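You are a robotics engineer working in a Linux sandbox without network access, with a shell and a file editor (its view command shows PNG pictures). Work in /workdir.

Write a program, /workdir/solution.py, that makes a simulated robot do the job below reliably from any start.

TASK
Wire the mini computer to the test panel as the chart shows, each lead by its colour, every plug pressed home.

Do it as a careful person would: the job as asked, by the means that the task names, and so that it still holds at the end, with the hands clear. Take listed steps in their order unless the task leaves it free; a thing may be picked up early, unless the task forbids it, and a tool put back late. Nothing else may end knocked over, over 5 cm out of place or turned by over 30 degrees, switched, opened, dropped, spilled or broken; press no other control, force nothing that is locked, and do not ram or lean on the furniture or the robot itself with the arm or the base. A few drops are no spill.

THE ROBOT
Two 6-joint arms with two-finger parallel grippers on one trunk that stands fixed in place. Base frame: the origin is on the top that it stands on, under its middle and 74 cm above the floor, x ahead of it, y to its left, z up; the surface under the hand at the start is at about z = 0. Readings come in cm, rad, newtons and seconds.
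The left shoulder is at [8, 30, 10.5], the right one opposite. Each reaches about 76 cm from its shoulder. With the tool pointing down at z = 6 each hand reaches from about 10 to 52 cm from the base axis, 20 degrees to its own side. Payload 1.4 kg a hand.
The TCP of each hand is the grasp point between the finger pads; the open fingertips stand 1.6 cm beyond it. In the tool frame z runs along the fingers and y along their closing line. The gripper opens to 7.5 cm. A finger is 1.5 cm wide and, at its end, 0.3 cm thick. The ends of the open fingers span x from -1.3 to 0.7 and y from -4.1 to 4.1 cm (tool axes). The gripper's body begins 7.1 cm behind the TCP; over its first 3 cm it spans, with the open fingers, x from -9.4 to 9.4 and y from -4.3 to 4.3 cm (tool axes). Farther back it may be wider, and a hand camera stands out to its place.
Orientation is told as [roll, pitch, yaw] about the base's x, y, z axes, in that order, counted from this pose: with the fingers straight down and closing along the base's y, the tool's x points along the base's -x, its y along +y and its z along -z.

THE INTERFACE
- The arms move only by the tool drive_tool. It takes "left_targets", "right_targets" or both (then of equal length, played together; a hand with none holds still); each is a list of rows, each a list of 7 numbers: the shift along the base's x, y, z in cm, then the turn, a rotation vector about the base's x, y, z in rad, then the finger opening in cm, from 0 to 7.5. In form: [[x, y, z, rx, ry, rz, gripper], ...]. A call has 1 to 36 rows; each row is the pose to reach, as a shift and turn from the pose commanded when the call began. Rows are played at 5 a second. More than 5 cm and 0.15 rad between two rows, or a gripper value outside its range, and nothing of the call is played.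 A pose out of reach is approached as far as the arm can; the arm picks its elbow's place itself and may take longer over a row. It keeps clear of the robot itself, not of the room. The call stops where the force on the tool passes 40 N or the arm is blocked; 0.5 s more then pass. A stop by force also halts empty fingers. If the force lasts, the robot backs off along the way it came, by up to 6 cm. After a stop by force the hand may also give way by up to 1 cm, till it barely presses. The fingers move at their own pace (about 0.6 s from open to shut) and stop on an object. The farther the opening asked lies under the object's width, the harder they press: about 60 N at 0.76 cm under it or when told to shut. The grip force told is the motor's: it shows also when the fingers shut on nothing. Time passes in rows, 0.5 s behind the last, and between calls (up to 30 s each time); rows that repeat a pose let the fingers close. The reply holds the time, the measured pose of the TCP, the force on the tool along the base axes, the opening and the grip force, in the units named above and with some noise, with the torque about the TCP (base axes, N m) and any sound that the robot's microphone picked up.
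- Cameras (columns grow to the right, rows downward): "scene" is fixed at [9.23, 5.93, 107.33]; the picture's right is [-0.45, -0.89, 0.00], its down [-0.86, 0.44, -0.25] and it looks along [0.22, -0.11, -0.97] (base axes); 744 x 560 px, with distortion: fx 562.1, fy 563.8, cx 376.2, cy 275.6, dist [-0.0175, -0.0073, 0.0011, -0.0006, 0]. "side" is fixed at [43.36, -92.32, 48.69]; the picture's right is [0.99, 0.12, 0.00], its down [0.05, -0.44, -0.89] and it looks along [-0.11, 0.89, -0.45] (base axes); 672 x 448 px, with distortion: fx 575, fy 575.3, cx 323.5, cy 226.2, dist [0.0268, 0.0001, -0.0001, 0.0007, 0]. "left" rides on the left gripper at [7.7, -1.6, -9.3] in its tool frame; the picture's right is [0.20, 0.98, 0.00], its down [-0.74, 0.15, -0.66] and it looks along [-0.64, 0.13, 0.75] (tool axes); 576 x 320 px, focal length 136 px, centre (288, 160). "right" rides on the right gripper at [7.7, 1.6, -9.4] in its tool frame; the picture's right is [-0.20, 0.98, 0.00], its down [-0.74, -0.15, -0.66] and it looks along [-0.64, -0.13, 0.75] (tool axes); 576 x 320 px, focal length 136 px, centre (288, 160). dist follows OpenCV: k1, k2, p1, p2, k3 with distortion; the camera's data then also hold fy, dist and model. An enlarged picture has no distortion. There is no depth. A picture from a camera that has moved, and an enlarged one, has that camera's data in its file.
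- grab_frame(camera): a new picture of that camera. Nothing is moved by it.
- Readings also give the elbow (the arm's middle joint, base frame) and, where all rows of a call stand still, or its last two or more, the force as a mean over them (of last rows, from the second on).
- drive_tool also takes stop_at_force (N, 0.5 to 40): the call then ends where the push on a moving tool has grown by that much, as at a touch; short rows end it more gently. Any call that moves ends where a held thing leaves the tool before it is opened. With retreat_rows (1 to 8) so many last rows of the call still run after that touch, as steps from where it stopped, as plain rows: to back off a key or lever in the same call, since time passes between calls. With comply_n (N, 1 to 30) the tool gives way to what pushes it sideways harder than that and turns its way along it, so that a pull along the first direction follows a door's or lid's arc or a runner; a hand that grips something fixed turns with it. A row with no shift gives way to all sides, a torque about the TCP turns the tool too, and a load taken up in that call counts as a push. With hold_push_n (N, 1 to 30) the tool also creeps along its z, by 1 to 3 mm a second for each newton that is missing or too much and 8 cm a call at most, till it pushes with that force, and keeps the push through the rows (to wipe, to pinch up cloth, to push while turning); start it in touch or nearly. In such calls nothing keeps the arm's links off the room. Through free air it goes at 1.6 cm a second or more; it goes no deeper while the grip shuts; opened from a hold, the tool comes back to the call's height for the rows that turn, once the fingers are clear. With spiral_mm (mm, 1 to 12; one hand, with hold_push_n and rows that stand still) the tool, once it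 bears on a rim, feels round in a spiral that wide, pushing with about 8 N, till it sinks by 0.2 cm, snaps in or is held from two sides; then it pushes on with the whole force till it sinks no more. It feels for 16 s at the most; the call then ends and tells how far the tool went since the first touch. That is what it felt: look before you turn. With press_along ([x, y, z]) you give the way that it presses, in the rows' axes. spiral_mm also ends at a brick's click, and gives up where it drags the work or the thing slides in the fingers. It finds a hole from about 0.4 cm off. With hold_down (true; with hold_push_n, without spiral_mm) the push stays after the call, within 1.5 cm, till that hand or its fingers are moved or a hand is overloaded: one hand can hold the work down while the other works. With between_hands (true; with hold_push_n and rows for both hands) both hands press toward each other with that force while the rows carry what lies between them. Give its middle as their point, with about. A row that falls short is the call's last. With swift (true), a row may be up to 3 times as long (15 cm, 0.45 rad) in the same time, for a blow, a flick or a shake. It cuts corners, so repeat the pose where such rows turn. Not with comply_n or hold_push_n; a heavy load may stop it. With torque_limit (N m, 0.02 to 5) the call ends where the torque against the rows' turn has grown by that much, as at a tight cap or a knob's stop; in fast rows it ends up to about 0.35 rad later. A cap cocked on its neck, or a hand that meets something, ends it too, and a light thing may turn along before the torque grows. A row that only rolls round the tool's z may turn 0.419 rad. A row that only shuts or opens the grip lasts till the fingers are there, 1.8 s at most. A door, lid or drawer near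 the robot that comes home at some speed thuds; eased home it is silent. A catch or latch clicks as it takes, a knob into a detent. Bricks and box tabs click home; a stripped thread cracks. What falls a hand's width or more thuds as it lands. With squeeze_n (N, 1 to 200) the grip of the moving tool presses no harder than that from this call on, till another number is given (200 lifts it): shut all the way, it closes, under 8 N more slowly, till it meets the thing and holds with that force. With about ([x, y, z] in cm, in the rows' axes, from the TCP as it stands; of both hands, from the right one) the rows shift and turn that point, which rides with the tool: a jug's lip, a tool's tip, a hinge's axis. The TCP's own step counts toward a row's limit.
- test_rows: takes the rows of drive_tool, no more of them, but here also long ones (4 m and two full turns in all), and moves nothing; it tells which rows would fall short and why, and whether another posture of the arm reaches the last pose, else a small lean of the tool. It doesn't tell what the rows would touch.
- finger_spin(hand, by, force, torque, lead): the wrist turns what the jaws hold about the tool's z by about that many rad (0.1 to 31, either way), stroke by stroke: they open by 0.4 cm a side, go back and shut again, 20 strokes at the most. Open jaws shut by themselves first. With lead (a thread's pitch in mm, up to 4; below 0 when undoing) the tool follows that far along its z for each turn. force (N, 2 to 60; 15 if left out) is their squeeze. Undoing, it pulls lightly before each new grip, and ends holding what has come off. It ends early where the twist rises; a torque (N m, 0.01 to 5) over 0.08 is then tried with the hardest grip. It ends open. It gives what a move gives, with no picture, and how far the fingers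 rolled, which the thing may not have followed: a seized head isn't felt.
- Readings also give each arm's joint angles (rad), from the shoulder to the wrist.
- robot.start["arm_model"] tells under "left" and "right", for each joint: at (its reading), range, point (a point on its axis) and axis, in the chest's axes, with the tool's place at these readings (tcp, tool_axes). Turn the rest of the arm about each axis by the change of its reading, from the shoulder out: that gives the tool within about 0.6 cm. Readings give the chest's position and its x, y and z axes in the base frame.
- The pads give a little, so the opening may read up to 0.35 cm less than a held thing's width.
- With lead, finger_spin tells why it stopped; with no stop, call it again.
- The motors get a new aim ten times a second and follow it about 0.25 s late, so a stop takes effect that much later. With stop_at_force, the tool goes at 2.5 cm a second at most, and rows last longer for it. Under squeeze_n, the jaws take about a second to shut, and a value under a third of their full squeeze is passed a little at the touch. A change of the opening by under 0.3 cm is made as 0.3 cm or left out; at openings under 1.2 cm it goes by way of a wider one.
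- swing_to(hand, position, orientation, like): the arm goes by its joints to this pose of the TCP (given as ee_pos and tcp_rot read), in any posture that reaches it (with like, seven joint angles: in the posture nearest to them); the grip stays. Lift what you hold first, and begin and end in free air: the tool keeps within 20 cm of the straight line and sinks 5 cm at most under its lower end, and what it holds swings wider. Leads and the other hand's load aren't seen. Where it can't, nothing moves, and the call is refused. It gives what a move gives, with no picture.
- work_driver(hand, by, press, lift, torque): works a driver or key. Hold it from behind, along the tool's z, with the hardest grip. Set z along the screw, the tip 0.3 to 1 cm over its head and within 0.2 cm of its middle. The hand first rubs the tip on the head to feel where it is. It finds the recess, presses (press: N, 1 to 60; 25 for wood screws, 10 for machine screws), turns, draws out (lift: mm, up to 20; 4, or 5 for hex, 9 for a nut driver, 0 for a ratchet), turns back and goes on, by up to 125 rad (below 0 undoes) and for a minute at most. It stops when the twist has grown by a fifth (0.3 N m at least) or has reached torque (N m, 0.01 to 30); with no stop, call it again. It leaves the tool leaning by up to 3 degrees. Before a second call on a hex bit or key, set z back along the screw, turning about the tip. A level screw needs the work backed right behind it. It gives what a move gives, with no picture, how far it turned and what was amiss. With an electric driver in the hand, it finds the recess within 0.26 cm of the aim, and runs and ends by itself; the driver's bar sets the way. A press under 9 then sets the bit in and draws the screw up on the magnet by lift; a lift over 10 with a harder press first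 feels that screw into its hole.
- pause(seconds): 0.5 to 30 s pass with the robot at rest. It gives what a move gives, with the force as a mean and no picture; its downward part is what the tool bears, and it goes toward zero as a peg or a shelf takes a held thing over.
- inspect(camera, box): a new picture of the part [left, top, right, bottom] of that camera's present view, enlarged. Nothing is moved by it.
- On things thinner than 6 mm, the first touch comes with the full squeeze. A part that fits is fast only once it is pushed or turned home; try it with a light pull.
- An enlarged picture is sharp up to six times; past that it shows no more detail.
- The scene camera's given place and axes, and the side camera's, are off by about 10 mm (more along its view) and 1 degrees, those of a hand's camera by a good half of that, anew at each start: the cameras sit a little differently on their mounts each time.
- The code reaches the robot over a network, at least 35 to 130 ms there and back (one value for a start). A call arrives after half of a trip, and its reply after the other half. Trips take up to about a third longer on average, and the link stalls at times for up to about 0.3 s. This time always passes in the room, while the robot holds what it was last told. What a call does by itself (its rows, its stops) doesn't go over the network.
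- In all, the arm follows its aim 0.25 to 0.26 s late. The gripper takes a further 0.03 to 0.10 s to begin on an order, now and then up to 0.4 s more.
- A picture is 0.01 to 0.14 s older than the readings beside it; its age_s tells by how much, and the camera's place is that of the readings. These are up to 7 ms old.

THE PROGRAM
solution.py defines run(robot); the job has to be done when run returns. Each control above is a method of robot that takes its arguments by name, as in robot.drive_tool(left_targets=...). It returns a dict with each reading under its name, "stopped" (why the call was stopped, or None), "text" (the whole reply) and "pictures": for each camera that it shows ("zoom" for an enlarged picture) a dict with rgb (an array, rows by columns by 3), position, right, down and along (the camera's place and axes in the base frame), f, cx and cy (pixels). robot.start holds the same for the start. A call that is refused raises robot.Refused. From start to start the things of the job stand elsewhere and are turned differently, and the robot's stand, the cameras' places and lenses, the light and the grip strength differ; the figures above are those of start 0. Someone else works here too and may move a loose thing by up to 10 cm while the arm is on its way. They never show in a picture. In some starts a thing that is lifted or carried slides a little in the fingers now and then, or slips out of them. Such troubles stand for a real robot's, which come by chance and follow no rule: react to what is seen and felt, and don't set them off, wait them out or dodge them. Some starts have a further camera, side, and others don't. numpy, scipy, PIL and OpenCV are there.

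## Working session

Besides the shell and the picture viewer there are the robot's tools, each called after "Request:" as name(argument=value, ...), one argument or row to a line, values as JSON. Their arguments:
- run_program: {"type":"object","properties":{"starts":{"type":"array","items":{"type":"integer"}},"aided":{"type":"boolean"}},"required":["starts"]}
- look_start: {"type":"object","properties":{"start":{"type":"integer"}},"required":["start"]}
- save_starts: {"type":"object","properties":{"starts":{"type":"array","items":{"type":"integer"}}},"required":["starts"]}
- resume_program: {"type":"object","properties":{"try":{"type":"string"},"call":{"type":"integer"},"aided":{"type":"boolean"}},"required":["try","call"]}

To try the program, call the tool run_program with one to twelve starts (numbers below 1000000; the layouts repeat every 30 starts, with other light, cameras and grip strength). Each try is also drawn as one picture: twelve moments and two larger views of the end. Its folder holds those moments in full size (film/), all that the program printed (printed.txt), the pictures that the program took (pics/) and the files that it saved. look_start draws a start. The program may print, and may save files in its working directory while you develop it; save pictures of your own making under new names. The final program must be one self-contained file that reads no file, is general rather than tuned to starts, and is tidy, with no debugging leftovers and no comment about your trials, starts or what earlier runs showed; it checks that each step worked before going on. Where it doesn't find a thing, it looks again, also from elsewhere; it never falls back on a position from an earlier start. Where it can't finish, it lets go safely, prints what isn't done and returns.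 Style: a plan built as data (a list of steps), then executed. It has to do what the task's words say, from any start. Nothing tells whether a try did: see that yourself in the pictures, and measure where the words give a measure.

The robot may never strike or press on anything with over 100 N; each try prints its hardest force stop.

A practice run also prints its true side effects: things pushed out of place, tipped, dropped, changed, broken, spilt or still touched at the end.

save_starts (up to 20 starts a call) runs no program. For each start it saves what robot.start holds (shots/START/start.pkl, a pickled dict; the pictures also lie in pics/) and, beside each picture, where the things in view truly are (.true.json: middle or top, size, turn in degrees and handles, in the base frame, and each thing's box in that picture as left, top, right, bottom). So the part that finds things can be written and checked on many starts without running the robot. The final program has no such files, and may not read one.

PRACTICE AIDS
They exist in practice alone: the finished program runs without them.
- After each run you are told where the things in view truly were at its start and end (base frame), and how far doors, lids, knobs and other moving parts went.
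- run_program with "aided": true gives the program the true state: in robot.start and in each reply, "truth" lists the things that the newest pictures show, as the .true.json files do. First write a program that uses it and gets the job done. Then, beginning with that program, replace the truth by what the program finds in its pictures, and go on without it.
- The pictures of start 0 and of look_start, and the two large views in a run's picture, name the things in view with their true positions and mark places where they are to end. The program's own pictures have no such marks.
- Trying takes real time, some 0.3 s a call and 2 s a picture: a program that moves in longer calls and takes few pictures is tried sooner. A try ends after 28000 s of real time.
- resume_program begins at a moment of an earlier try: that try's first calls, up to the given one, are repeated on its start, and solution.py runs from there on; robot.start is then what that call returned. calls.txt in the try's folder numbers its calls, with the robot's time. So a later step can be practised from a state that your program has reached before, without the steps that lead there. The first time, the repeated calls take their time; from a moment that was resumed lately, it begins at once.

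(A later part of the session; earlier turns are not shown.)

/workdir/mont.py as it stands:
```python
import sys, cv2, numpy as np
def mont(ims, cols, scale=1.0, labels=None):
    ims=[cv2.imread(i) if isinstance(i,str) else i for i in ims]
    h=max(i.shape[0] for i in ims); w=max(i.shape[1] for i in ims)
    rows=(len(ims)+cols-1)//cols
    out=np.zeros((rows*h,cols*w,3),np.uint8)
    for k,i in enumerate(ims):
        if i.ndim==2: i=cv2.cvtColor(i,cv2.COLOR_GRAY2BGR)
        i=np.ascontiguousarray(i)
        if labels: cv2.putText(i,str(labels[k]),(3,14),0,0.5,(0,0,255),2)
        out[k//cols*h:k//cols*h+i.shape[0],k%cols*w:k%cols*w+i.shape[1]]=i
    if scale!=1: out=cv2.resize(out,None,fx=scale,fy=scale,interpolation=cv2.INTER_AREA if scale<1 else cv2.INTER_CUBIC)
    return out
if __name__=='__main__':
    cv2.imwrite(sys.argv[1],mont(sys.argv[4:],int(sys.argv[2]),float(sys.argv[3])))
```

```bash
cd /workdir && ls && wc -l src/*.py && cat sm.py seg.sh nt.sh
```

```text
__pycache__
an1.py
build.py
core.py
core_old.py
dbundle.py
dev.py
devlog.py
dmodel.py
ed.py
face_left.pkl
face_right.pkl
final.py
fing.pkl
fmodel.py
lay.py
ld.py
lg.sh
lk.py
lying.pkl
mont.py
nt.sh
pics
pmodel.py
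pmodel2.py
reach.py
runs
seg.sh
shots
sm.py
sm.sh
solution.py
src
src_v1
src_v2
src_v3
src_v4
src_v4b
src_v5
src_v6
src_v7
src_v8
src_v9
start0
stub.py
t1.py
t10.py
t11.py
t12.py
t13.py
t14.py
t15.py
t16.py
t17.py
t18.py
t19.py
t2.py
t20.py
t21.py
t22.py
t23.py
t24.py
t25.py
t26.py
t28.py
t29.py
t3.py
t30.py
t31.py
t4.py
t5.py
t6.py
t7.py
t8.py
t9.py
v
vis.py
xp.py
xp_left.py
xp_roll.py
   99 src/a_geometry.py
  185 src/b_view.py
  287 src/c_plug.py
  190 src/d_face.py
  195 src/e_arm.py
  629 src/f_hand.py
  145 src/g_job.py
 1730 total
import sys,re,glob
run=glob.glob('/workdir/runs/'+sys.argv[1]+'*')[0]
lo=float(sys.argv[2]) if len(sys.argv)>2 else 0; hi=float(sys.argv[3]) if len(sys.argv)>3 else 1e9
last='';t=0;col=None;out=[];note=0
for l in open(run+'/out.txt'):
    l=re.sub(r' +',' ',l.strip()); w=l.split()
    if not w: continue
    if w[0]=='play': t=float(w[4]); continue
    if w[0]=='note': note=w[1]; continue
    s=None
    if w[0]=='STEP':
        m=re.search(r'(black|green|red|white|yellow)',l)
        if m: col=m[1]; s='\n%s %s %s%s:'%(int(t),w[1][0].upper(),col,{'plug':'','make':'(room)','press':'(reseat)','lift':'(lift)'}[w[2]])+(lambda m:' %s%s%s'%m.groups() if m else '')(re.search(col+r' (\S+) (\(.*?\)) (\S+)',last))
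    elif w[0]=='survey':
        last=l; m=re.search(str(col)+r' (\S+) (\(.*?\)) (\S+)',l); s='S%s'%w[1]+(' %s%s%s'%m.groups() if m else '')
        if out and out[-1].startswith('S') and out[-1][1].isdigit(): out.pop()
    elif w[0]=='SHIFT': s='SHIFT %s%s c%.1f n%s'%('i' if w[-1]!='False' else 'far',w[2],float(w[3]),note)
    elif w[0]=='grip': s='grip %s n%s'%(w[1],note)
    elif w[0]=='bed': n=re.findall(r'-?\d+\.?\d*',l); s='bed(%.0f %.0f)%.0f c%.1f%s'%(float(n[0]),float(n[1]),float(n[3]),float(n[4]),' ROLL'+n[5] if len(n)>5 and float(n[5]) else '') if n else 'bed none'
    elif w[0]=='SETBACK': s='!! '+l[8:60]+' n%s'%note
    elif w[0]=='STOP' and 'blocked;' not in l: s='STOP '+('unreach' if w[1]=='t:' else l[16:75])
    elif w[0]=='DONE': s='DONE'
    elif w[0] in('FOLLOW','HIGH','felt','RESEAT','ONSIDE','FLAT'): s=l
    elif w[0]=='check' and (float(w[2])<.5 or abs(float(w[3]))>.16 or abs(float(w[4]))>4): s=l
    if s and lo<=t<=hi: out.append(s)
print(' | '.join(out).replace('| \n','\n'))
#!/bin/bash
# seg.sh run t0 t1 : log lines between two robot times
awk -v a=$2 -v b=$3 '$1=="play"{t=$5} t>=a&&t<=b' runs/$1*/out.txt | grep -v "note.*survey\|^survey\|^  test" | sed -E 's/ +/ /g; s/ wall.*//; s/^ play (left|right)/p/; s/\[ /[/g; s/ \]/]/g' | cut -c1-${4:-140}
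#!/bin/bash
# nt.sh run cols scale n1 n2 ...
r=$(ls -d /workdir/runs/$1*|head -1); c=$2; s=$3; shift 3; f=""
for n in "$@"; do f="$f $r/notes/$(printf %03d $n).jpg"; done
python3 /workdir/mont.py /workdir/v/a.png $c $s $f
```

```bash
cd /workdir && cat src/f_hand.py
```

```text
# ---------------------------------------------------------------- one hand's skills

LEAN = .46              # the fingers lean forward by this much, so that they clear the case when the plug is home
GRIP_SLACK = 1.3        # the fingers open at least this much wider than what they are to take
SOCKET_HEIGHT = 4.55
WALL, PARTS = 33, -18   # how far it is from the computer's middle to the wall, and from the panel's to the spare parts
# Where a held plug is measured, with the mat behind it: its tip's depth in the socket, and how far it points down.
STANDS = [(-10.5, .36), (-9.5, .44), (-8.5, .5), (-7.5, .56)]
# Where the hand looks for plugs: x, the shift outwards, z, pitch and the turn outwards.
LOOKOUTS = [(33, 0, 13, 0, 0), (20, -1, 12, .15, .3), (19, -14, 12, .15, .4), (27, -10, 13, .1, 0), (28, 5, 13, .1, 0),
            (36, 6, 13, 0, 0), (36, -7, 13, 0, 0), (30, -20, 13, 0, 0)]
# The way that a cord takes from its socket: backwards, and towards the middle of the bench.
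CORD_RUN = np.array([[-3, 0], [-5, 0], [-7, 0], [-9, .2], [-11, .7], [-13.5, 2], [-15.5, 4], [-17, 7], [-17.5, 10]])
LEAD_SPAN = 57          # a plug may be taken this far from the socket that holds the lead's other end
# Where the tip is aimed, to the left and above the socket's middle, at one try after another.
AIMS = [(0, 0), (0, 0), (0, .2), (0, -.2), (0, 0), (0, .2), (.2, 0), (-.2, 0)]


def raised(pose, height):
    return frame([0, 0, height]) @ pose


def above(tool, height):
    """The pose drawn back upwards, in the plane between the fingers."""
    across = tool[:3, 1]
    return frame(height * unit(np.array([0, 0, 1]) - across * across[2])) @ tool


def pinch(width, lean=LEAN, skew=0., roll=0.):
    """The tool's pose over a spot on the mat, where it holds something of this width that lies along x."""
    tool = frame([-.26, 0, .6 * abs(np.sin(lean))], tool_axes(0, -lean, 0)) @ frame([0, 0, -FINGER[0][0]])
    return level([0, 0, abs(np.sin(roll)) * width / 2], skew) @ frame(axes=turn([roll, 0, 0])) @ tool


def opening_for(width, grasp):
    return width + GRIP_SLACK + abs(grasp[0, 1])


def gripper_points(opening):
    """Points on the outside of the fingers, their rail and the camera, in tool axes."""
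    sections = np.array([[[x, side * (opening / 2 + outer), z] for x in np.linspace(front, back, 3) for side in (-1, 1)]
                         for z, front, back, _, outer in FINGER])
    fingers = np.linspace(sections[:-1], sections[1:], 4).reshape(-1, 3)
    body = [[x, y, z] for x, z, half in ((1, -7, 4.4), (-9.4, -6.5, 4.4), (9.4, -8, 3.5)) for y in (-half, 0, half)]
    return np.r_[fingers, body]


class Hand(Arm):
    """An arm, the device on its side and what it knows of the plugs there."""

    def __init__(self, robot, name, face, sockets):
        super().__init__(robot, name)
        self.face, self.sockets = face, sockets
        self.other = None           # the other hand
        self.square = 0.            # the way that the device faces
        self.device = None          # the face's pose, set level and square
        self.face_pose = None       # the face's pose as the readings last had it
        self.seated = set()         # the colours that are plugged in
        self.proud = {}             # by colour: how far a plug that is in its socket sticks out
        self.attempts = collections.Counter()       # by colour: how often it was set out to plug it in
        self.patience = dict.fromkeys(sockets, 16)  # by colour: how many more times its lead may be reached for
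        self.laid = []              # the colours in the order in which their leads were laid down
        self.beds = []              # colour and pose of each plug as it was laid down
        self.lying = {}             # by colour: a loose plug's pose and the overhead picture that showed it
        self.maps = []              # the overhead pictures of the last survey
        self.fresh = False          # that survey covered the mat, and nothing was touched since
        self.misses = []            # colour and place of each grasp that failed
        self.aims = {colour: itertools.cycle(AIMS) for colour in sockets}
        self.floors = [0.]          # the heights at which the readings had the mat, by the plugs seen from close by
        self.on_edge = False        # the plug last seen from close by lay rolled onto an edge
        self.load = None            # the plug whose lead is in the fingers, and the tool's pose over it as it lay
        self.held = None            # the pose, in tool axes, of a plug that is held for plugging in

    def loose(self):
        """The colours that are still to be plugged in and haven't been given up."""
        return [colour for colour in self.sockets if colour not in self.seated and self.patience[colour] > 0]

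    def moves(self, colour):
        return self.laid.count(colour) + sum(miss[0] == colour for miss in self.misses)

    def undone(self):
        return [colour for colour in self.sockets if colour not in self.seated or colour in self.proud]

    # -- moving about

    def in_case(self, points):
        """Which of these points are within the device on this side, or nearly."""
        x, y, z = apply(inverse(self.device), points).T
        return (x > -.4) & (np.abs(y) < self.face.half_width + 1.3) & (z < FACE_TOP + .6)

    def clears(self, tool, opening, seated=None):
        """Whether the hand at this pose stays off the devices, the plugs in its own and what stands beside that."""
        points = gripper_points(opening)
        x, y, z = apply(inverse(self.device) @ tool, points).T
        hits = self.in_case(apply(tool, points)) | self.other.in_case(apply(tool, points))
        if self.side > 0:
            wrist = apply(tool, [-4.6, 0, -16.6])
            motor = wrist + 11 * unit((wrist - self.chain.points[0]) * [1, 1, 0]) + [0, 2.3, 0]
            hits |= np.maximum(y, apply(inverse(self.device), motor)[1]) > WALL
        else:
            hits |= (y < PARTS) & (points[:, 2] < -5) & (z + SOCKET_HEIGHT < np.clip(x + 24, 0, 7))
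        for colour in self.seated if seated is None else seated:
            hits |= (x > -5.7) & (np.abs(y - self.face.places[self.sockets[colour]]) < 2) & (z < 1.2)
        return not hits.any()

    def suits(self, tool, opening, margin):
        return self.clears(tool, opening) and self.chain.reaches(tool, margin) and self.chain.reaches(above(tool, 5), 0)

    def rise(self):
        if self.aim[2, 3] < 9:
            self.go(above(self.aim, 10.5 - self.aim[2, 3]))

    def withdraw(self, height=6):
        """Takes what is held up off the mat and back from the device."""
        lifted = above(self.aim, height) if self.aim[2, 3] < 3.5 else self.aim
        self.go(lifted, frame([min(0, self.device[0, 3] - 7.5 - lifted[0, 3]), 0, 0]) @ lifted, step=2.5)

    def park(self):
        self.rise()
        self.go(frame([26, self.side * 32, 13], tool_axes(0, 0, 0)))

    # -- looking

    def calibrate(self):
        """Measures the mat's colour and where the fingers are in the hand's camera."""
        for yaw in (1.3, 1., 1.5):
            self.go(frame([30, self.side * 30, 13], tool_axes(0, 0, 0)),
                    frame([24, self.side * 22, 11], tool_axes(0, .29, -self.side * yaw)))
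            shots = []
            for opening, zoom in ((7.5, 2.7), (2., 6.)):
                self.grip(opening)
                view = self.look(apply(self.pose, [0, 0, -.3]), zoom, [])
                self.mat = view.mat = self.mat if shots else mat_colour(view)
                shots.append((view, self.gap))
            in_camera, share = fit_fingers(shots, self.as_read)
            LOG('fingers', share, self.mat)  #dev
            if share > .5:
                self.in_camera = in_camera
                return
        raise Setback('the fingers are not to be made out')

    def face_views(self):
        """Views of the row of sockets from one place after another; each tells anew, by the labels, where the device is."""
        self.rise()
        self.opening = 7.5
        front = 33 if self.device is None else min(33, self.device[0, 3] - 7.5)
        for back, shift in ((0, 0), (3, -8), (3, 6), (6, 0)):
            x, y = front - back, self.face.side_of_bench + self.side * shift
            self.go(frame([x, y, 18], tool_axes(0, -.45, 0)))
            guess = frame([x + 8, y, SOCKET_HEIGHT])
            view = self.look(guess[:3, 3], 2.)
            pose, count = self.face.fit(view, self.face.search(view, inverse(view.pose) @ guess)[1])
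            if count > .85 * len(self.face.letters):
                self.face_pose = view.pose @ pose
                upright = turn([0, 0, self.square]) @ self.face_pose[:3, :3].T
                place = self.pose[:3, 3] + upright @ (self.face_pose - self.pose)[:3, 3]
                self.device = level([*place[:2], SOCKET_HEIGHT], self.square)
                LOG('face', count, untwist(self.face_pose), untwist(self.device))  #dev
                yield view

    def find_device(self):
        if next(self.face_views(), None) is None:
            raise Setback('the sockets are not to be seen')

    def square_up(self):
        """The two devices stand in one line, which tells the way that they face better than an arm's readings do."""
        x, y = self.side * (self.device - self.other.device)[:2, 3]
        self.square = np.arctan2(-x, y)
        self.device = level(self.device[:3, 3], self.square)

    def seating(self, view, plug):
        """The share of a plug's outline that is seen at its socket, how far it sticks out and how it is turned."""
        home = inverse(view.pose) @ self.mouth(plug)
        pose, share = max((plug.fit(view, home @ frame([x, 0, 0]), [.3, .1, .03, .01, .01, .06], (4, 3, 2))
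                           for x in (0, -.35, -.7)), key=lambda fit: fit[1])
        plug.note(view, pose, share)  #dev
        depth, *_, yaw = untwist(inverse(home) @ pose)
        LOG('check', plug.colour, share, depth, 57 * yaw)  #dev
        return share, -depth, yaw

    def check_plugs(self, play):
        """Looks whether the plugs that went in are still there, straight and home to within so much play."""
        seen = {}
        for view in self.face_views():
            for colour in sorted(self.seated):
                seen[colour] = max(seen.get(colour, ()), self.seating(view, PLUGS[colour]))
            if all(share > .3 for share, _, _ in seen.values()):
                break
        if len(seen) < len(self.seated):
            raise Setback('the sockets are not to be seen')
        self.popped = False
        self.seated = {colour for colour in seen if seen[colour][0] > .3}
        self.proud = {colour: out for colour, (share, out, yaw) in seen.items()
                      if share > .3 and max(out / play, abs(yaw) / .07) > 1 + 12 * play * (1 - share)}

    def off_cord(self, colour, points):
        """How far points on the mat are from the way that this colour's cord takes once it is plugged in."""
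        points = apply(inverse(self.device @ self.face.socket(self.sockets[colour])), points)[..., None, :2]
        return np.linalg.norm(CORD_RUN * [1, -self.side] - points, axis=-1).min(-1)

    def missed(self, colour, place):
        return sum(other == colour and np.linalg.norm((spot - place)[:2]) < 2 for other, spot in self.misses)

    def survey(self, wanted, least):
        """Looks for the loose plugs from one lookout after another, at least so many, till the wanted ones are found."""
        self.rise()
        self.opening, self.maps = 7.5, []
        self.lying = {colour: found for colour, found in self.lying.items() if colour not in wanted}
        sure = {colour: .36 if colour in wanted else .55 for colour in self.sockets if colour not in self.seated}
        middle = (self.device[1, 3] + self.side * 36) / 2
        for x, shift, z, pitch, yaw in LOOKOUTS:
            self.go(frame([min(x, self.device[0, 3] - 4.5), middle + self.side * shift, z],
                          tool_axes(0, pitch, self.side * yaw)))
            view = self.look(apply(self.pose, [4, 0, 1.6]), 1.6)
            top = view.overhead([6, middle - 4 * self.side - 32], [50, middle - 4 * self.side + 32], .5, .1)
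            self.maps.append(top)
            marks = []  #dev
            for colour in sure:
                for score, pose in PLUGS[colour].search(view, top, self.side):
                    ahead, across, _ = apply(inverse(self.device) @ pose, MIDDLE)
                    score *= .85 ** self.missed(colour, apply(pose, MIDDLE))
                    own_end = self.side * (pose[1, 3] - middle) > -28 or colour in self.other.seated
                    if score > sure[colour] and own_end and (ahead < .8 or abs(across) > self.face.half_width):
                        sure[colour], self.lying[colour] = score, (pose, top)
                        marks += list(PLUGS[colour].outline(view, inverse(view.pose) @ pose, 2)[2])  #dev
            NOTE('survey', view, marks)  #dev
            if len(self.maps) >= least and all(sure[colour] > .55 for colour in wanted):
                break
        self.fresh = len(self.maps) > 1
        LOG('survey', len(self.maps), *['%s %.2f (%.1f %.1f) %d' % (c, sure[c], *apply(self.lying[c][0], MIDDLE)[:2], np.degrees(heading(self.lying[c][0]))) for c in sure if c in self.lying])  #dev

    def sight(self, plug, spot, by_cord, zoom, reach):
        """Finds the spot under a plug or its cord again, from close by."""
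        view = self.look(spot[:3, 3], zoom)
        if by_cord:
            sure, alone, spot = plug.refind_cord(view, spot, reach)
            if zoom > 4 and not alone and sum(miss[0] == plug.colour for miss in self.misses) < 3:
                raise Setback('another cord lies along it')
        else:
            sure, pose = plug.either_way(lambda shape: shape.refind(view, spot, reach))
            roll = np.arctan2(pose[2, 1], pose[2, 2])
            spot, self.on_edge = rolled(pose, -roll) @ plug.underside, abs(roll) > .3
            LOG('roll', 57 * roll)  #dev
            if zoom > 4 and sure > .75 and not plug.glossy:
                self.floors.append(spot[2, 3])
            if zoom > 4 and self.seated:
                near = min(self.off_cord(colour, spot[:3, 3]) for colour in self.seated)
                if plug.overhung(view, spot) > np.interp(near, [3, 6], [.68, .9]):
                    raise Setback('another cord hangs over the plug')
        LOG('cord' if by_cord else 'lying', sure, spot[:3, 3], Rotation.from_matrix(spot[:3, :3]).as_euler('xyz', True))  #dev
        if sure < .34:
            raise Setback('the lead is not where it was')
        return spot

    # -- taking hold and letting go

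    def choose(self, spot, width, grasps, margin=.1):
        """The first of these grasps at a spot that the hand can take, or None."""
        for grasp in grasps:
            tool = spot @ grasp
            sight = np.linspace(apply(tool, HEEL), (tool @ inverse(self.in_camera))[:3, 3], 8)
            if (self.suits(tool, opening_for(width, grasp), margin) and not self.in_case(sight - [.4, 0, 0]).any()
< truncated lines 265-354 >
...ese further grasps."""
        plug, hold = self.load
        beds = [level([self.device[0, 3] - back, self.side * y, plug.height / 2], self.side * yaw)
                for back in np.arange(6.5, 19, 1.5) for y in np.arange(12, 45, 2.) for yaw in (.35, .6, .85, 1.1, 1.35, 1.6)]
        slack = frame([0, -self.side * max(0, np.linalg.norm(hold[:2, 3]) - 7) / 2, 0])
        costs = self.bed_costs(beds, coming)
        for i in np.argsort(costs):
            tool = slack @ beds[i] @ hold
            if (self.suits(frame([.7, 0, 0]) @ beds[i] @ plug.underside @ pinch(plug.width), plug.width + 3, .25)
                    and all(self.suits(beds[i] @ grasp, 2.5, .15) for grasp in grasps)
                    and self.suits(tool, 3., .07) and self.admits(raised(tool, 6), tool)):
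                LOG('bed', apply(beds[i], MIDDLE), np.degrees(heading(beds[i])), costs[i])  #dev
                return tool
        LOG('bed none')  #dev
        return frame([self.device[0, 3] - 10, self.aim[1, 3], hold[2, 3] + plug.height / 2], self.aim[:3, :3])

    def lay_down(self, coming=(), grasps=()):
        """Lays the plug that hangs in the fingers on a free part of the mat, clear of the cords of the coming colours."""
        plug, hold = self.load
        height = min(5 + .4 * np.linalg.norm(hold[:2, 3]), 10)
        self.withdraw(height)
        tool = self.choose_bed(coming, grasps)
        self.go(raised(tool, height), raised(tool, .6), step=2.5)
        LOG('laid', self.gap)  #dev
        self.laid.append(plug.colour)
        self.beds.append((plug.colour, tool @ inverse(hold)))
        self.let_go()

    def recover(self):
        """After a setback: lays down what is held, or else lets go of it, and lifts the hand clear."""
        self.trim = np.zeros(6)
        if self.load and self.gap > .05:
            with contextlib.suppress(Setback, self.robot.Refused):
                self.lay_down()
        with contextlib.suppress(Setback, self.robot.Refused):
            if self.opening == 0:
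                self.let_go()
            self.rise()

    # -- making a plug easy to take

    def handholds(self, plug):
        """Spots by which a lead may be taken; with each, how far off the plug is, its pose and the overhead picture."""
        holds = []
        stretches = [(spot, top) for top in self.maps for spot in plug.stretches(top)]
        if plug.colour in self.lying:
            pose, top = self.lying[plug.colour]
            holds = [(spot, i, pose, top) for i, spot in enumerate([pose @ plug.underside] + plug.trace(top, pose)[1:])]
            end = pose[:3, 3] * [1, 1, 0]
        elif stretches:
            end = max((spot[:3, 3] for spot, _ in stretches), key=lambda place: self.side * place[1]) + [3, 7 * self.side, 0]
        for spot, top in stretches:
            far = np.linalg.norm(end - spot[:3, 3])
            if spot[:3, 0] @ (end - spot[:3, 3]) < 0:
                spot = spot @ level([0, 0, 0], np.pi)
            if far > 6:
                holds.append((spot, far + 5, spot @ frame([min(far, 25), 0, plug.height / 2]), top))
        return holds

    def grab(self, plug, limit):
        """Takes a lead by the best handhold that the hand gets at, unless all are poorer than the limit; tells whether it did."""
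        options, rooms = [], {}
        for spot, far, pose, top in self.handholds(plug):
            width = CORD if far else plug.width
            if top not in rooms:
                rooms[top] = plug.room(top)
            room = top.read(rooms[top], spot[None, :3, 3])[0]
            cost = (far > 0) + .25 * far + 7 * max(0, width / 2 + 1.3 - room) + 5 * self.missed(plug.colour, spot[:3, 3])
            ways = sorted((1.5 * abs(lean) + 4 * abs(skew) + (40 if far else 6) * abs(roll), lean, skew + flip, roll)
                          for flip in (0, np.pi) for lean in (0, .23, -.23, .46, -.46) for skew in (0, .3, -.3)
                          for roll in (0, .18, -.18, .32, -.32))
            grasps = [pinch(width, *way[1:]) for way in ways]
            options += [(cost + way[0], spot, far, (pose, top), grasp, grasps) for way, grasp in zip(ways, grasps)]
        for cost, spot, far, lay, grasp, others in sorted(options, key=lambda option: option[0]):
            if cost < limit and self.choose(spot, CORD if far else plug.width, [grasp]) is not None:
                NOTE('trace', lay[1], lay[1].project(apply(inverse(lay[1].pose), apply(spot, np.linspace([-1, 0, 0], [1, 0, 0], 30)))))  #dev
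                LOG('SHIFT', plug.colour, int(far), cost, isinstance(far, int))  #dev
                self.lying[plug.colour] = lay
                self.seize(plug, spot, far > 0, grasp, others)
                return True
        return False

    def shift(self, plug, coming=()):
        """Lifts a plug by its body or else by its cord, however the hand gets at it, and lays it where it is easy to take."""
        for lookouts, limit in ((2, 9), (len(LOOKOUTS), np.inf)):
            if not self.fresh or len(self.maps) < lookouts:
                self.survey([plug.colour], lookouts)
            if self.grab(plug, limit):
                return self.lay_down(coming)
        self.patience[plug.colour] -= 3
        self.fresh = False
        if plug.colour in self.lying:
            self.misses.append((plug.colour, apply(self.lying.pop(plug.colour)[0], MIDDLE)))
        raise Setback('no part of the lead is seen within reach')

    def sweep(self, perch):
        """Joint angles that roll the held plug, from this pose, about its length as far as the wrist goes."""
        hold, path = self.load[1], []
        joints = self.chain.posture(perch @ hold)[0]
        for angle in np.arange(0, 1.55, .1):
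            tool = rolled(perch, self.side * angle) @ hold
            joints, missed = self.chain.backward(tool, joints)
            if missed > .3 or self.chain.cramped(tool, .05) or not self.clears(tool, 1.):
                break
            path.append(joints)
        return path

    def roll_over(self):
        """Twists the cord of the plug that is held on its side, by more than the quarter turn since it springs back."""
        plug, hold = self.load
        lay, neck = self.pose @ inverse(hold), frame([-2.9, 0, 0]) @ hold
        wound = [frame([0, 0, .25], turn([-self.side * angle, 0, 0])) for angle in (.55, .4)]
        starts = [lay @ wind @ neck for wind in wound]
        start = next((start for start in starts if self.suits(start, 2.5, .03) and self.admits(start)), None)
        if start is not None:
            self.let_go()
            self.go(raised(lay @ neck, .4), start, step=1.)
            self.ease(start, learn=0)
            self.grip(0.)
            LOG('neck', self.gap)  #dev
            if not .09 < self.gap < .85:
                raise Setback('the fingers did not close on the cord')
            self.load = plug, neck
            perches = [level([self.device[0, 3] - back, lay[1, 3] + self.side * out, 9], self.side * yaw)
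                       for back in (4, 6, 8) for out in (0, -4, -8, 3) for yaw in (-.8, -.4, 0, .4, .8)]
            path = max((self.sweep(perch) for perch in perches), key=len)
            LOG('sweep', len(path), untwist(self.chain.forward(path[0])[0] @ inverse(neck)))  #dev
            self.withdraw()
            self.play(path + path[-1:] + path[::-1])
        self.lay_down(grasps=[wound[0] @ frame([-2.9, 0, 0]) @ plug.underside @ pinch(plug.width)])

    def pick(self, plug):
        """Takes a plug by the grasp that it is plugged in with, if it lies so that the hand can; tells whether it did."""
        spot = self.lying[plug.colour][0] @ plug.underside
        grasps = [pinch(plug.width, LEAN, skew) for skew in (0, .15, -.15, .3, -.3, .45, -.45)]
        self.rise()
        grasp = None if self.missed(plug.colour, spot[:3, 3]) else self.choose(spot, plug.width, grasps)
        if grasp is None:
            return False
        spot = self.seize(plug, spot, False, grasp, grasps)
        if self.gap > plug.width or (plug.on_side and self.gap < (plug.width + plug.height) / 2 - .08):
            LOG('ONSIDE')  #dev
            self.roll_over()
            return False
        ahead = unit(self.pose[:3, :3].T @ spot[:3, 0] * [1, 0, 1])
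        place = (inverse(self.pose) @ spot)[:3, 3] * [1, 0, 1]
        self.held = frame(place, np.c_[ahead, [0, 1, 0], np.cross(ahead, [0, 1, 0])]) @ inverse(plug.underside)
        return True

    # -- plugging in

    def measure_held(self, plug):
        """Measures how the plug sits between the fingers; it may have slid."""
        fingers = finger_parts(self.gap)
        near = fingers[3:] if inverse(self.in_camera)[1, 3] < 0 else fingers[:3]
        view = self.look(apply(self.pose @ self.held, MIDDLE), 6., fingers if plug.glossy else near)
        slides = [(0, 0, 0)] + [(x, z, pitch) for x in (0, -.5, .5) for z in (0, -.4, .3) for pitch in (0, -.25, .25)][1:]
        best, agreed = self.in_camera @ self.held, .25
        for x, z, pitch in slides:
            guess = self.in_camera @ self.held @ frame(MIDDLE) @ twist([x, 0, z, 0, pitch, 0]) @ frame(-MIDDLE)
            pose, share = plug.fit(view, guess, [.1, .01, .04, .01, .015, .01], (12, 8, 5, 3, 2, 2))
            if share - .1 * any((x, z, pitch)) > agreed:
                best, agreed = pose, share - .1 * any((x, z, pitch))
            if agreed > .5:
                break
        plug.note(view, best, agreed)  #dev
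        LOG('held', agreed, untwist(inverse(self.held) @ inverse(self.in_camera) @ best) * [1, 1, 1, 57, 57, 57])  #dev
        self.held = inverse(self.in_camera) @ best
        return agreed

    def held_well(self):
        """Whether the plug is held near enough to level and with the fingers behind its front."""
        tool = inverse(self.held)
        LOG('corner', tool_angles(tool[:3, :3])[1] + LEAN, apply(tool, [FINGER[1][1], 0, FINGER[1][0]])[0])  #dev
        return -.25 < tool_angles(tool[:3, :3])[1] + LEAN < .33 and apply(tool, [FINGER[1][1], 0, FINGER[1][0]])[0] < .2

    def sight_socket(self, plug):
        view = self.look(apply(self.mouth(plug), [0, 0, .8]), 2.6)
        view.hide([apply(self.in_camera @ self.held, points) for points in plug.parts], 2)
        guess = inverse(view.pose) @ self.face_pose
        pose, count = self.face.refit(view, guess)
        if count < 5:
            pose, count = self.face.fit(view, self.face.search(view, guess)[1])
        if count < 5:
            raise Setback('the labels are not to be seen')
        self.face_pose = view.pose @ pose
        LOG('sight', count)  #dev

    def mouth(self, plug):
        return self.face_pose @ self.face.socket(self.sockets[plug.colour])

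    def tip(self, plug):
        """Where the held plug's tip is in the socket's frame."""
        tip = untwist(inverse(self.mouth(plug)) @ self.pose @ self.held @ frame([plug.tip_length, 0, 0]))
        LOG('tip', tip * [1, 1, 1, 57, 57, 57])  #dev
        return tip[:3]

    def at_socket(self, plug, depth, aim=(0, 0), dip=0.):
        """The tool's pose that puts the tip so deep into the socket, off its middle by aim and pointing down by dip."""
        return self.mouth(plug) @ twist([depth - plug.tip_length, *aim, 0, dip, 0]) @ inverse(self.held)

    def line_up(self, plug, aim, feel):
        """Sets the tip into the socket's mouth; tells whether it stands there straight.

        The camera tells directions better than distances, so the tip is taken to be where it meets the face.
        """
        self.go(self.at_socket(plug, -2.5))
        self.sight_socket(plug)
        for leeway in (.17, .2, .25, .3):
            self.ease(self.at_socket(plug, -.8, aim))
            self.sight_socket(plug)
            for _ in range(3):
                if np.abs(self.tip(plug)[1:] - aim).max() < .12:
                    break
                self.ease(self.at_socket(plug, -.8, aim))
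            self.ease(self.at_socket(plug, .45 if feel else .1, aim), learn=0)
            depth, *aside = self.tip(plug)
            if depth < -.2 or (feel and depth > .22):
                sight = apply(self.held, [plug.tip_length, 0, 0]) - inverse(self.in_camera)[:3, 3]
                self.held = frame(-depth * sight / (sight @ self.held[:3, 0])) @ self.held
                LOG('felt', depth)  #dev
            elif min(np.abs(np.subtract(aside, aim)).max(), np.abs(aside).max()) < leeway:
                return True
            feel = False
        return False

    def press_home(self, plug):
        """Pushes till the plug snaps in; tells whether it is home."""
        mouth, self.heard = self.mouth(plug), ''
        for newtons, rows, shake in ((6, 8, 1), (28, 12, 0), (34, 12, .5)):
            self.press(newtons * mouth[:3, 0], mouth[:3, 3], rows, shake)
            depth = self.tip(plug)[0]
            if 'snap' in self.heard and newtons > 6:
                return True
            if newtons > 6 and depth < .25:
                return False
        agreed = self.measure_held(plug)
        self.sight_socket(plug)
        depth, *aside = self.tip(plug)
        return agreed > .55 and depth > plug.tip_length - .15 and np.abs(aside).max() < .3

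    def leave_socket(self):
        self.let_go()
        self.go(frame([-1, 0, 3]) @ self.aim, frame([-2, 0, 6]) @ self.aim)

    def insert(self, plug):
        for again, aim in enumerate(itertools.islice(self.aims[plug.colour], 4)):
            self.withdraw()
            stands = [self.at_socket(plug, depth, (0, 1.8), dip) for depth, dip in STANDS]
            self.go(next((stand for stand in stands if self.chain.reaches(stand, .02)), stands[-1]))
            self.measure_held(plug)
            if not self.held_well():
                raise Setback('the plug sits askew in the fingers')
            if self.line_up(plug, aim, again or plug.glossy) and self.press_home(plug):
                self.seated.add(plug.colour)
                LOG('DONE', plug.colour, self.heard)  #dev
                return self.leave_socket()
        raise Setback('the plug does not go in')

    def reseat(self, plug):
        """Takes hold of a plug that sticks out of its socket and presses it home."""
        self.rise()
        self.held, self.opening = inverse(plug.underside @ pinch(plug.width)), plug.width + GRIP_SLACK
        depth = plug.tip_length - self.proud[plug.colour]
        self.go(above(self.at_socket(plug, depth), 7), above(self.at_socket(plug, depth), 5))
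        for height, learn in ((2.5, .7), (2.5, .7), (0, 0)):
            self.sight_socket(plug)
            self.ease(above(self.at_socket(plug, depth), height), learn)
        self.grip(0.)
        gripped = abs(self.gap - plug.width) < .3
        if gripped:
            self.press_home(plug)
        LOG('RESEAT', plug.colour, gripped, self.heard)  #dev
        self.leave_socket()
        if not gripped:
            raise Setback('the fingers did not close on the plug')
```

```bash
cd /workdir && cat src/e_arm.py src/g_job.py
```

```text
# ---------------------------------------------------------------- the arms

JOINTS = [0, 1, 3, 4, 5, 6]
STIFFNESS = np.array([80, 80, 80, 10.5, 10.5, 10.5])       # N m / rad
FRICTION = np.array([9, 20, -20, 16, 14, 13]) * 1e-3      # how far a joint may stick; the signs set the dither's shape
WRIST_ROOM = 15.                                          # nearer to the shoulder's axis, the wrist meets the arm
SHAKE = np.linspace(3, 1.2, 10) * (-1) ** np.arange(10)


class Setback(Exception):
    """A step that didn't work out."""


class Chain:
    """An arm's kinematics."""

    def __init__(self, start, name):
        model, chest = start['arm_model'][name], np.array(start['chest position'])
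        self.home = np.array(model['at'])[JOINTS]
        self.low, self.high = np.array(model['range'])[JOINTS].T
        self.points = np.array(model['point'])[JOINTS] + chest
        self.axes = unit(np.array(model['axis'])[JOINTS])
        self.crosses = [np.cross(np.eye(3), axis) for axis in self.axes]
        self.tool = frame(model['tcp'] + chest, squared_up(model['tool_axes']))

    def forward(self, joints):
        """The tool's pose and its Jacobian."""
        link, points, axes = np.eye(4), [], []
        for point, axis, cross, angle in zip(self.points, self.axes, self.crosses, joints - self.home):
            points.append(apply(link, point))
            axes.append(link[:3, :3] @ axis)
            spin = np.eye(3) + np.sin(angle) * cross + (1 - np.cos(angle)) * cross @ cross
            link = link @ frame(point - spin @ point, spin)
        pose = link @ self.tool
        return pose, np.vstack([np.cross(axes, pose[:3, 3] - points).T, np.transpose(axes)])

    def backward(self, goal, joints, slack=0.):
        """The joint angles nearest to the goal, within their ranges widened by slack, and what is missed."""
        weights = np.array([1, 1, 1, 20, 20, 20.])
        for _ in range(25):
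            pose, jacobian = self.forward(joints)
            error = difference(goal, pose) * weights
            jacobian = jacobian * weights[:, None]
            step = np.linalg.solve(jacobian.T @ jacobian + .05 * np.eye(6), jacobian.T @ error)
            before = joints
            joints = np.clip(joints + step * .4 / max(.4, np.abs(step).max()), self.low - slack, self.high + slack)
            if np.abs(joints - before).max() < 1e-4:
                break
        return joints, np.linalg.norm(error)

    def posture(self, goal):
        """The joint angles for this pose with the elbow up, and what is missed."""
        wrist = apply(goal, [0, 0, -16.5]) - self.points[0]
        return self.backward(goal, np.array([np.arctan2(wrist[1], wrist[0]) * self.axes[0, 2], .44, 1.33, 1.2, 1.56, 0]))

    def cramped(self, goal, margin):
        return np.linalg.norm((apply(goal, [0, 0, -12]) - self.points[0])[:2]) < WRIST_ROOM + 15 * margin

    def reaches(self, goal, margin):
        if self.cramped(goal, margin):
            return False
        joints, missed = self.posture(goal)
        return missed < .05 and np.minimum(joints - self.low, self.high - joints).min() > margin

    def rows(self, start, waypoints, step=4.8):
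        """Joint angles that lead from start through the waypoints, in steps that are short enough for a row."""
        path = [start]
        for end in np.clip(waypoints, self.low + .01, self.high - .01):
            for count in itertools.count(1):
                piece = np.linspace(path[-1], end, count + 1)
                poses = [self.forward(joints)[0] for joints in piece]
                moves = np.reshape([difference(b, a) for a, b in zip(poses, poses[1:])], (-1, 2, 3))
                if (np.linalg.norm(moves, axis=2) < [step, .04 + .0225 * step]).all():
                    break
            path += list(piece[1:])
        return path[1:]


class Arm:
    """One arm with its gripper and camera."""

    def __init__(self, robot, name):
        self.robot, self.name, self.side = robot, name, 1 if name == 'left' else -1
        self.chain = Chain(robot.start, name)
        self.take(robot.start)
        self.aim = self.pose            # the pose last commanded
        self.adrift = False             # a call ended early, so the aim is known only roughly
        self.trim = np.zeros(6)         # what the joints sag by
        self.popped = False             # a plug was heard to come out, and it isn't known yet which
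        self.opening, self.mat, self.heard, self.trouble = 7.5, None, '', None
        picture = robot.start['pictures'][name]
        self.in_camera = self.as_read = inverse(camera_pose(picture)) @ self.pose
        self.focal, self.size = picture['f'], np.array(np.shape(picture['rgb'])[1::-1])

    def take(self, reply):
        self.reply = reply
        self.pose = frame(reply[self.name + '_ee_pos'], tool_axes(*reply[self.name + '_tcp_rot']))
        self.joints = self.chain.backward(self.pose, np.array(reply[self.name + '_joint angles'])[JOINTS], .2)[0]
        self.gap = reply[self.name + '_finger_gap']

    def aimed_joints(self):
        return self.chain.backward(self.aim, self.joints, 1.)[0]

    def targets(self, path):
        rows = [[*map(float, difference(self.chain.forward(joints)[0], self.aim)), float(self.opening)] for joints in path]
        return {self.name + '_targets': rows}

    def play(self, waypoints, step=4.8):
        """Goes through a list of joint angles, a row or more to each; tells whether it got to the end."""
        path = self.chain.rows(self.aimed_joints(), waypoints, step)
        for first in range(0, len(path), 36):
            piece = path[first:first + 36]
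            self.take(self.robot.drive_tool(**self.targets(piece)))
            self.aim = self.chain.forward(piece[-1])[0]
            sounds = str(self.reply.get('heard') or '')
            self.heard += sounds
            self.trouble = self.reply['stopped'] or ('out of reach' in self.reply['text'] and 'the pose is out of reach')
            LOG('  play', self.name, len(piece), 't', self.reply['t'], 'at', self.pose[:3, 3], 'err', difference(self.pose, self.aim) * [1, 1, 1, 57, 57, 57], 'F', self.reply[self.name + '_force'], 'gap', self.gap, self.reply.get('heard') or '', 'wall', CLOCK())  #dev
            if self.trouble:
                LOG('STOP', self.trouble if self.reply['stopped'] else self.reply['text'][:200].replace('\n', ' | '))  #dev
                self.aim, self.adrift = self.pose, 'now the measured one' not in self.trouble
            if 'pop' in sounds:
                self.popped = True
                raise Setback('a plug came out of its socket')
            if self.trouble:
                if 'something outside' in self.trouble:
                    raise Setback(self.trouble)
                return False
        return True

    def go(self, *goals, step=3.5):
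        """Goes through the poses, to within a centimetre or so."""
        whole = self.play([self.chain.posture(goal)[0] for goal in goals + goals[-1:]], step)
        if not whole and (self.reply['stopped'] or self.distance(goals[-1]) > 1.5):
            raise Setback(self.trouble)
        if self.adrift and self.aim[2, 3] > 6.5:
            self.take(self.robot.swing_to(hand=self.name, position=self.aim[:3, 3].tolist(),
                                          orientation=tool_angles(self.aim[:3, :3]).tolist(),
                                          like=np.insert(self.aimed_joints(), 2, 0).tolist()))
            LOG('RESYNC', self.reply['t'], difference(self.pose, self.aim), self.reply['stopped'])  #dev
            self.adrift = bool(self.reply['stopped'])
        self.expect(self.aim)

    def distance(self, goal):
        return np.linalg.norm(difference(goal, self.pose)[:3])

    def expect(self, goal):
        if self.distance(goal) > 2.4:
            raise Setback('something holds the hand up')

    def ease(self, goal, learn=.7):
        """Goes to a pose close by, shakes the joints out of their friction there and learns how far the arm sags."""
        end = self.chain.posture(goal)[0] + self.trim
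        if self.play(self.chain.rows(self.aimed_joints(), [end], 1.)[:-1] + [end + FRICTION * size for size in SHAKE] + [end]):
            self.expect(goal)
            self.trim = np.clip(self.trim + learn * (end - self.trim - self.joints), -.04, .04)
        elif self.gap < .1 or (not self.reply['stopped'] and self.distance(goal) > 1.2):
            raise Setback(self.trouble)

    def press(self, force, point, rows, shake=0.):
        """Builds up a force on a line through this point without moving the tool, then lets it off."""
        start, jacobian = self.joints + self.trim, self.chain.forward(self.joints)[1]
        bend = jacobian.T @ np.r_[force, np.cross(point - self.pose[:3, 3], force)] / 100 / STIFFNESS
        ramp = [start + bend * min(1, (k + 1) / (rows - 3)) + FRICTION * shake * (-1) ** k for k in range(rows)]
        with contextlib.suppress(Setback):
            self.play([start, *ramp, start])
        self.play([self.joints + self.trim])

    def grip(self, opening):
        self.opening = opening
        self.play([self.aimed_joints()] * 4)

    def admits(self, *goals):
        """Whether the arm goes through these poses, and can shake at the last, without meeting the robot itself."""
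        path = [self.chain.posture(goal)[0] for goal in goals]
        path = self.chain.rows(self.aimed_joints(), path)[::-4][:30][::-1] + [path[-1] + FRICTION * size for size in (3.5, -3.5)]
        path = np.clip(path, self.chain.low + .01, self.chain.high - .01)
        text = self.robot.test_rows(**self.targets(path))['text']
        if 'fall short' in text: LOG('  test', text[:140].replace('\n', ' | '))  #dev
        return 'fall short' not in text

    def look(self, target, zoom, hidden=None):
        """A picture round this point of the base frame; what the gripper, or the given parts, cover is marked."""
        point, half = apply(self.in_camera @ inverse(self.pose), target), self.size / 2 / zoom
        middle = np.clip(self.focal * point[:2] / max(point[2], .1) + self.size / 2, half, self.size - half)
        reply = self.robot.inspect(camera=self.name, box=[int(round(edge)) for edge in (*(middle - half), *(middle + half))])
        picture = reply['pictures']['zoom']
        self.pose = camera_pose(picture) @ self.as_read
        view = View(picture['rgb'], picture['f'], [picture['cx'] - .5, picture['cy'] - .5],
                    self.pose @ inverse(self.in_camera), self.mat)
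        view.hide([apply(self.in_camera, points) for points in (finger_parts(self.gap) + [PALM] if hidden is None else hidden)], 3)
        KEEP(self, view)  #dev
        return view


# ---------------------------------------------------------------- the job

# The wiring chart: for each lead, its socket on the computer and on the panel.
CHART = {'black': ('POWER', 'SUPPLY'), 'green': ('VIDEO', 'SCREEN'), 'red': ('USB A', 'DISK'),
         'white': ('USB B', 'KEYS'), 'yellow': ('LAN', 'TEST NET')}

# A plug that seems to stick out by more than PLAY is not home; from DOUBT on, it is pressed once more all the same.
PLAY, DOUBT = .21, .1

# A step of the plan. Its action may give further steps, which are taken next; without a vital one the job ends.
Step = collections.namedtuple('Step', 'hand words action arguments tries vital', defaults=[(), 2, False])


def shuts_in(hand, first, later):
    """Whether the later plug lies where the hand can't take it once the first is plugged in."""
    plug = PLUGS[later]
    spot = hand.lying[later][0] @ plug.underside
    return (hand.off_cord(first, spot[:3, 3]) < 2.7
            or not hand.clears(frame([.5, 0, 0]) @ spot @ pinch(plug.width), 3., [first]))


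def wiring_order(hand, colours):
    """The colours in the order in which the plugs and cords are least in each other's way."""
    costs = {}
    for first, later in itertools.permutations(colours, 2):
        places = [hand.side * hand.face.places[hand.sockets[colour]] for colour in (first, later)]
        cost = .2 * (places[0] > places[1]) + .7 * hand.attempts[first]
        cost += next((colour == later for colour in reversed(hand.laid) if colour in (first, later)), False)
        if later in hand.lying:
            cost += np.clip(2 - hand.off_cord(first, apply(hand.lying[later][0], MIDDLE)) / 2.5, 0, 1)
            cost += 3 * shuts_in(hand, first, later)
        if first in hand.lying:
            pose, top = hand.lying[first]
            beside = np.array([[x, y, 0] for x in (-2.8, -1.5) for y in np.arange(-1.6, 1.7, .2)])
            cost += 1.5 * (top.read(PLUGS[later].likeness(top), apply(pose, beside)).max() > .7)
            cost += 3 * PLUGS[later].lies_over(PLUGS[first], top, pose)
        else:
            cost += 2
        costs[first, later] = cost
    return min(itertools.permutations(colours), key=lambda order: sum(costs[pair] for pair in itertools.combinations(order, 2)))


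def burden(hand, colour):
    """The colour of a loose lead that lies on this one's plug, and would be carried along with it, or None."""
    if colour in hand.lying:
        pose, top = hand.lying[colour]
        for other in hand.loose():
            if other != colour and hand.moves(other) < 4 and PLUGS[other].rests_on(PLUGS[colour], top, pose) > .12:
                return other
    return None


def connect(hand, plug):
    """Takes a plug, after laying it flat and within reach if need be, and presses it home."""
    hand.attempts[plug.colour] += 1
    for _ in range(8):
        if hand.popped or plug.colour not in hand.loose():
            return
        if plug.colour not in hand.lying and not hand.fresh:
            hand.survey([plug.colour], 1)
        if burden(hand, plug.colour):
            return
        if plug.colour in hand.lying and hand.pick(plug):
            return hand.insert(plug)
        if hand.fresh:
            hand.shift(plug)
        else:
            hand.survey([plug.colour], 2)
    raise Setback('the plug does not come within reach')


def plan_wiring(hand, rounds):
    """Looks at the loose plugs and plans the next move."""
    if hand.popped:
        hand.check_plugs(PLAY)
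    if not rounds or not hand.loose():
        return []
    hand.survey(hand.loose(), 2)
    order = wiring_order(hand, hand.loose())
    LOG('order', *order)  #dev
    shut_in = [colour for colour in order[1:] if colour in hand.lying and hand.moves(colour) < 3 and shuts_in(hand, order[0], colour)]
    colour = shut_in[-1] if shut_in else order[0]
    upper = burden(hand, colour)
    if upper:
        step = Step(hand, f'lift the {upper} lead off the {colour} plug', Hand.shift, [PLUGS[upper]], tries=1)
    elif shut_in:
        step = Step(hand, f'make room at the {colour} plug', Hand.shift, [PLUGS[colour], order[:order.index(colour)]], tries=1)
    else:
        step = Step(hand, f'plug the {colour} lead into {hand.sockets[colour]}', connect, [PLUGS[colour]])
    return [step, Step(hand, 'look at the loose plugs', plan_wiring, [rounds - 1])]


def plan_repairs(hand, rounds, play=PLAY):
    """Checks the plugs, and plans to press home those that stick out and to put back those that came out."""
    hand.check_plugs(play)
    if not rounds or not hand.undone():
        return []
    return [*(Step(hand, f'press the {colour} plug home', Hand.reseat, [PLUGS[colour]], tries=1) for colour in hand.proud),
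            Step(hand, 'look at the loose plugs', plan_wiring, [3]),
            Step(hand, 'check the plugs again', plan_repairs, [rounds - 1])]


def plan_job(left, right):
    plan = []
    for hand in (left, right):
        plan += [Step(hand, 'measure the fingers', Hand.calibrate, vital=True),
                 Step(hand, 'find the sockets', Hand.find_device, vital=True),
                 Step(hand, 'stand clear', Hand.park, vital=True)]
    for hand in (right, left):
        plan += [Step(hand, 'find the way that the device faces', Hand.square_up),
                 Step(hand, 'look at the loose plugs', plan_wiring, [16]),
                 Step(hand, 'check the plugs', plan_repairs, [3, PLAY if hand is right else DOUBT]),
                 Step(hand, 'stand clear', Hand.park, vital=True)]
    return plan + [Step(right, 'check the plugs once more', plan_repairs, [3, DOUBT]), Step(right, 'stand clear', Hand.park)]


def execute(robot, plan):
    plan = list(plan)
    while plan:
        step = plan.pop(0)
        for _ in range(step.tries):
            try:
                LOG('STEP', step.hand.name, step.words, step.hand.reply['t'], 'wall', CLOCK())  #dev
                further = step.action(step.hand, *step.arguments)
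                plan[:0] = further if isinstance(further, list) else []
                break
            except (Setback, robot.Refused) as setback:
                print(f'The {step.hand.name} hand was to {step.words}, but: {setback}')
                LOG('SETBACK', setback)  #dev
                step.hand.recover()
        else:
            if step.vital:
                return


def run(robot):
    begin()  #dev
    hands = [Hand(robot, name, face, {colour: sockets[end] for colour, sockets in CHART.items()})
             for end, (name, face) in enumerate([('left', COMPUTER), ('right', PANEL)])]
    hands[0].other, hands[1].other = hands[::-1]
    execute(robot, plan_job(*hands))
    undone = [f'the {colour} lead is not home in {hand.sockets[colour]}' for hand in hands for colour in hand.undone()]
    print('Not done: ' + '; '.join(undone) if undone else 'All ten plugs are home.')
```

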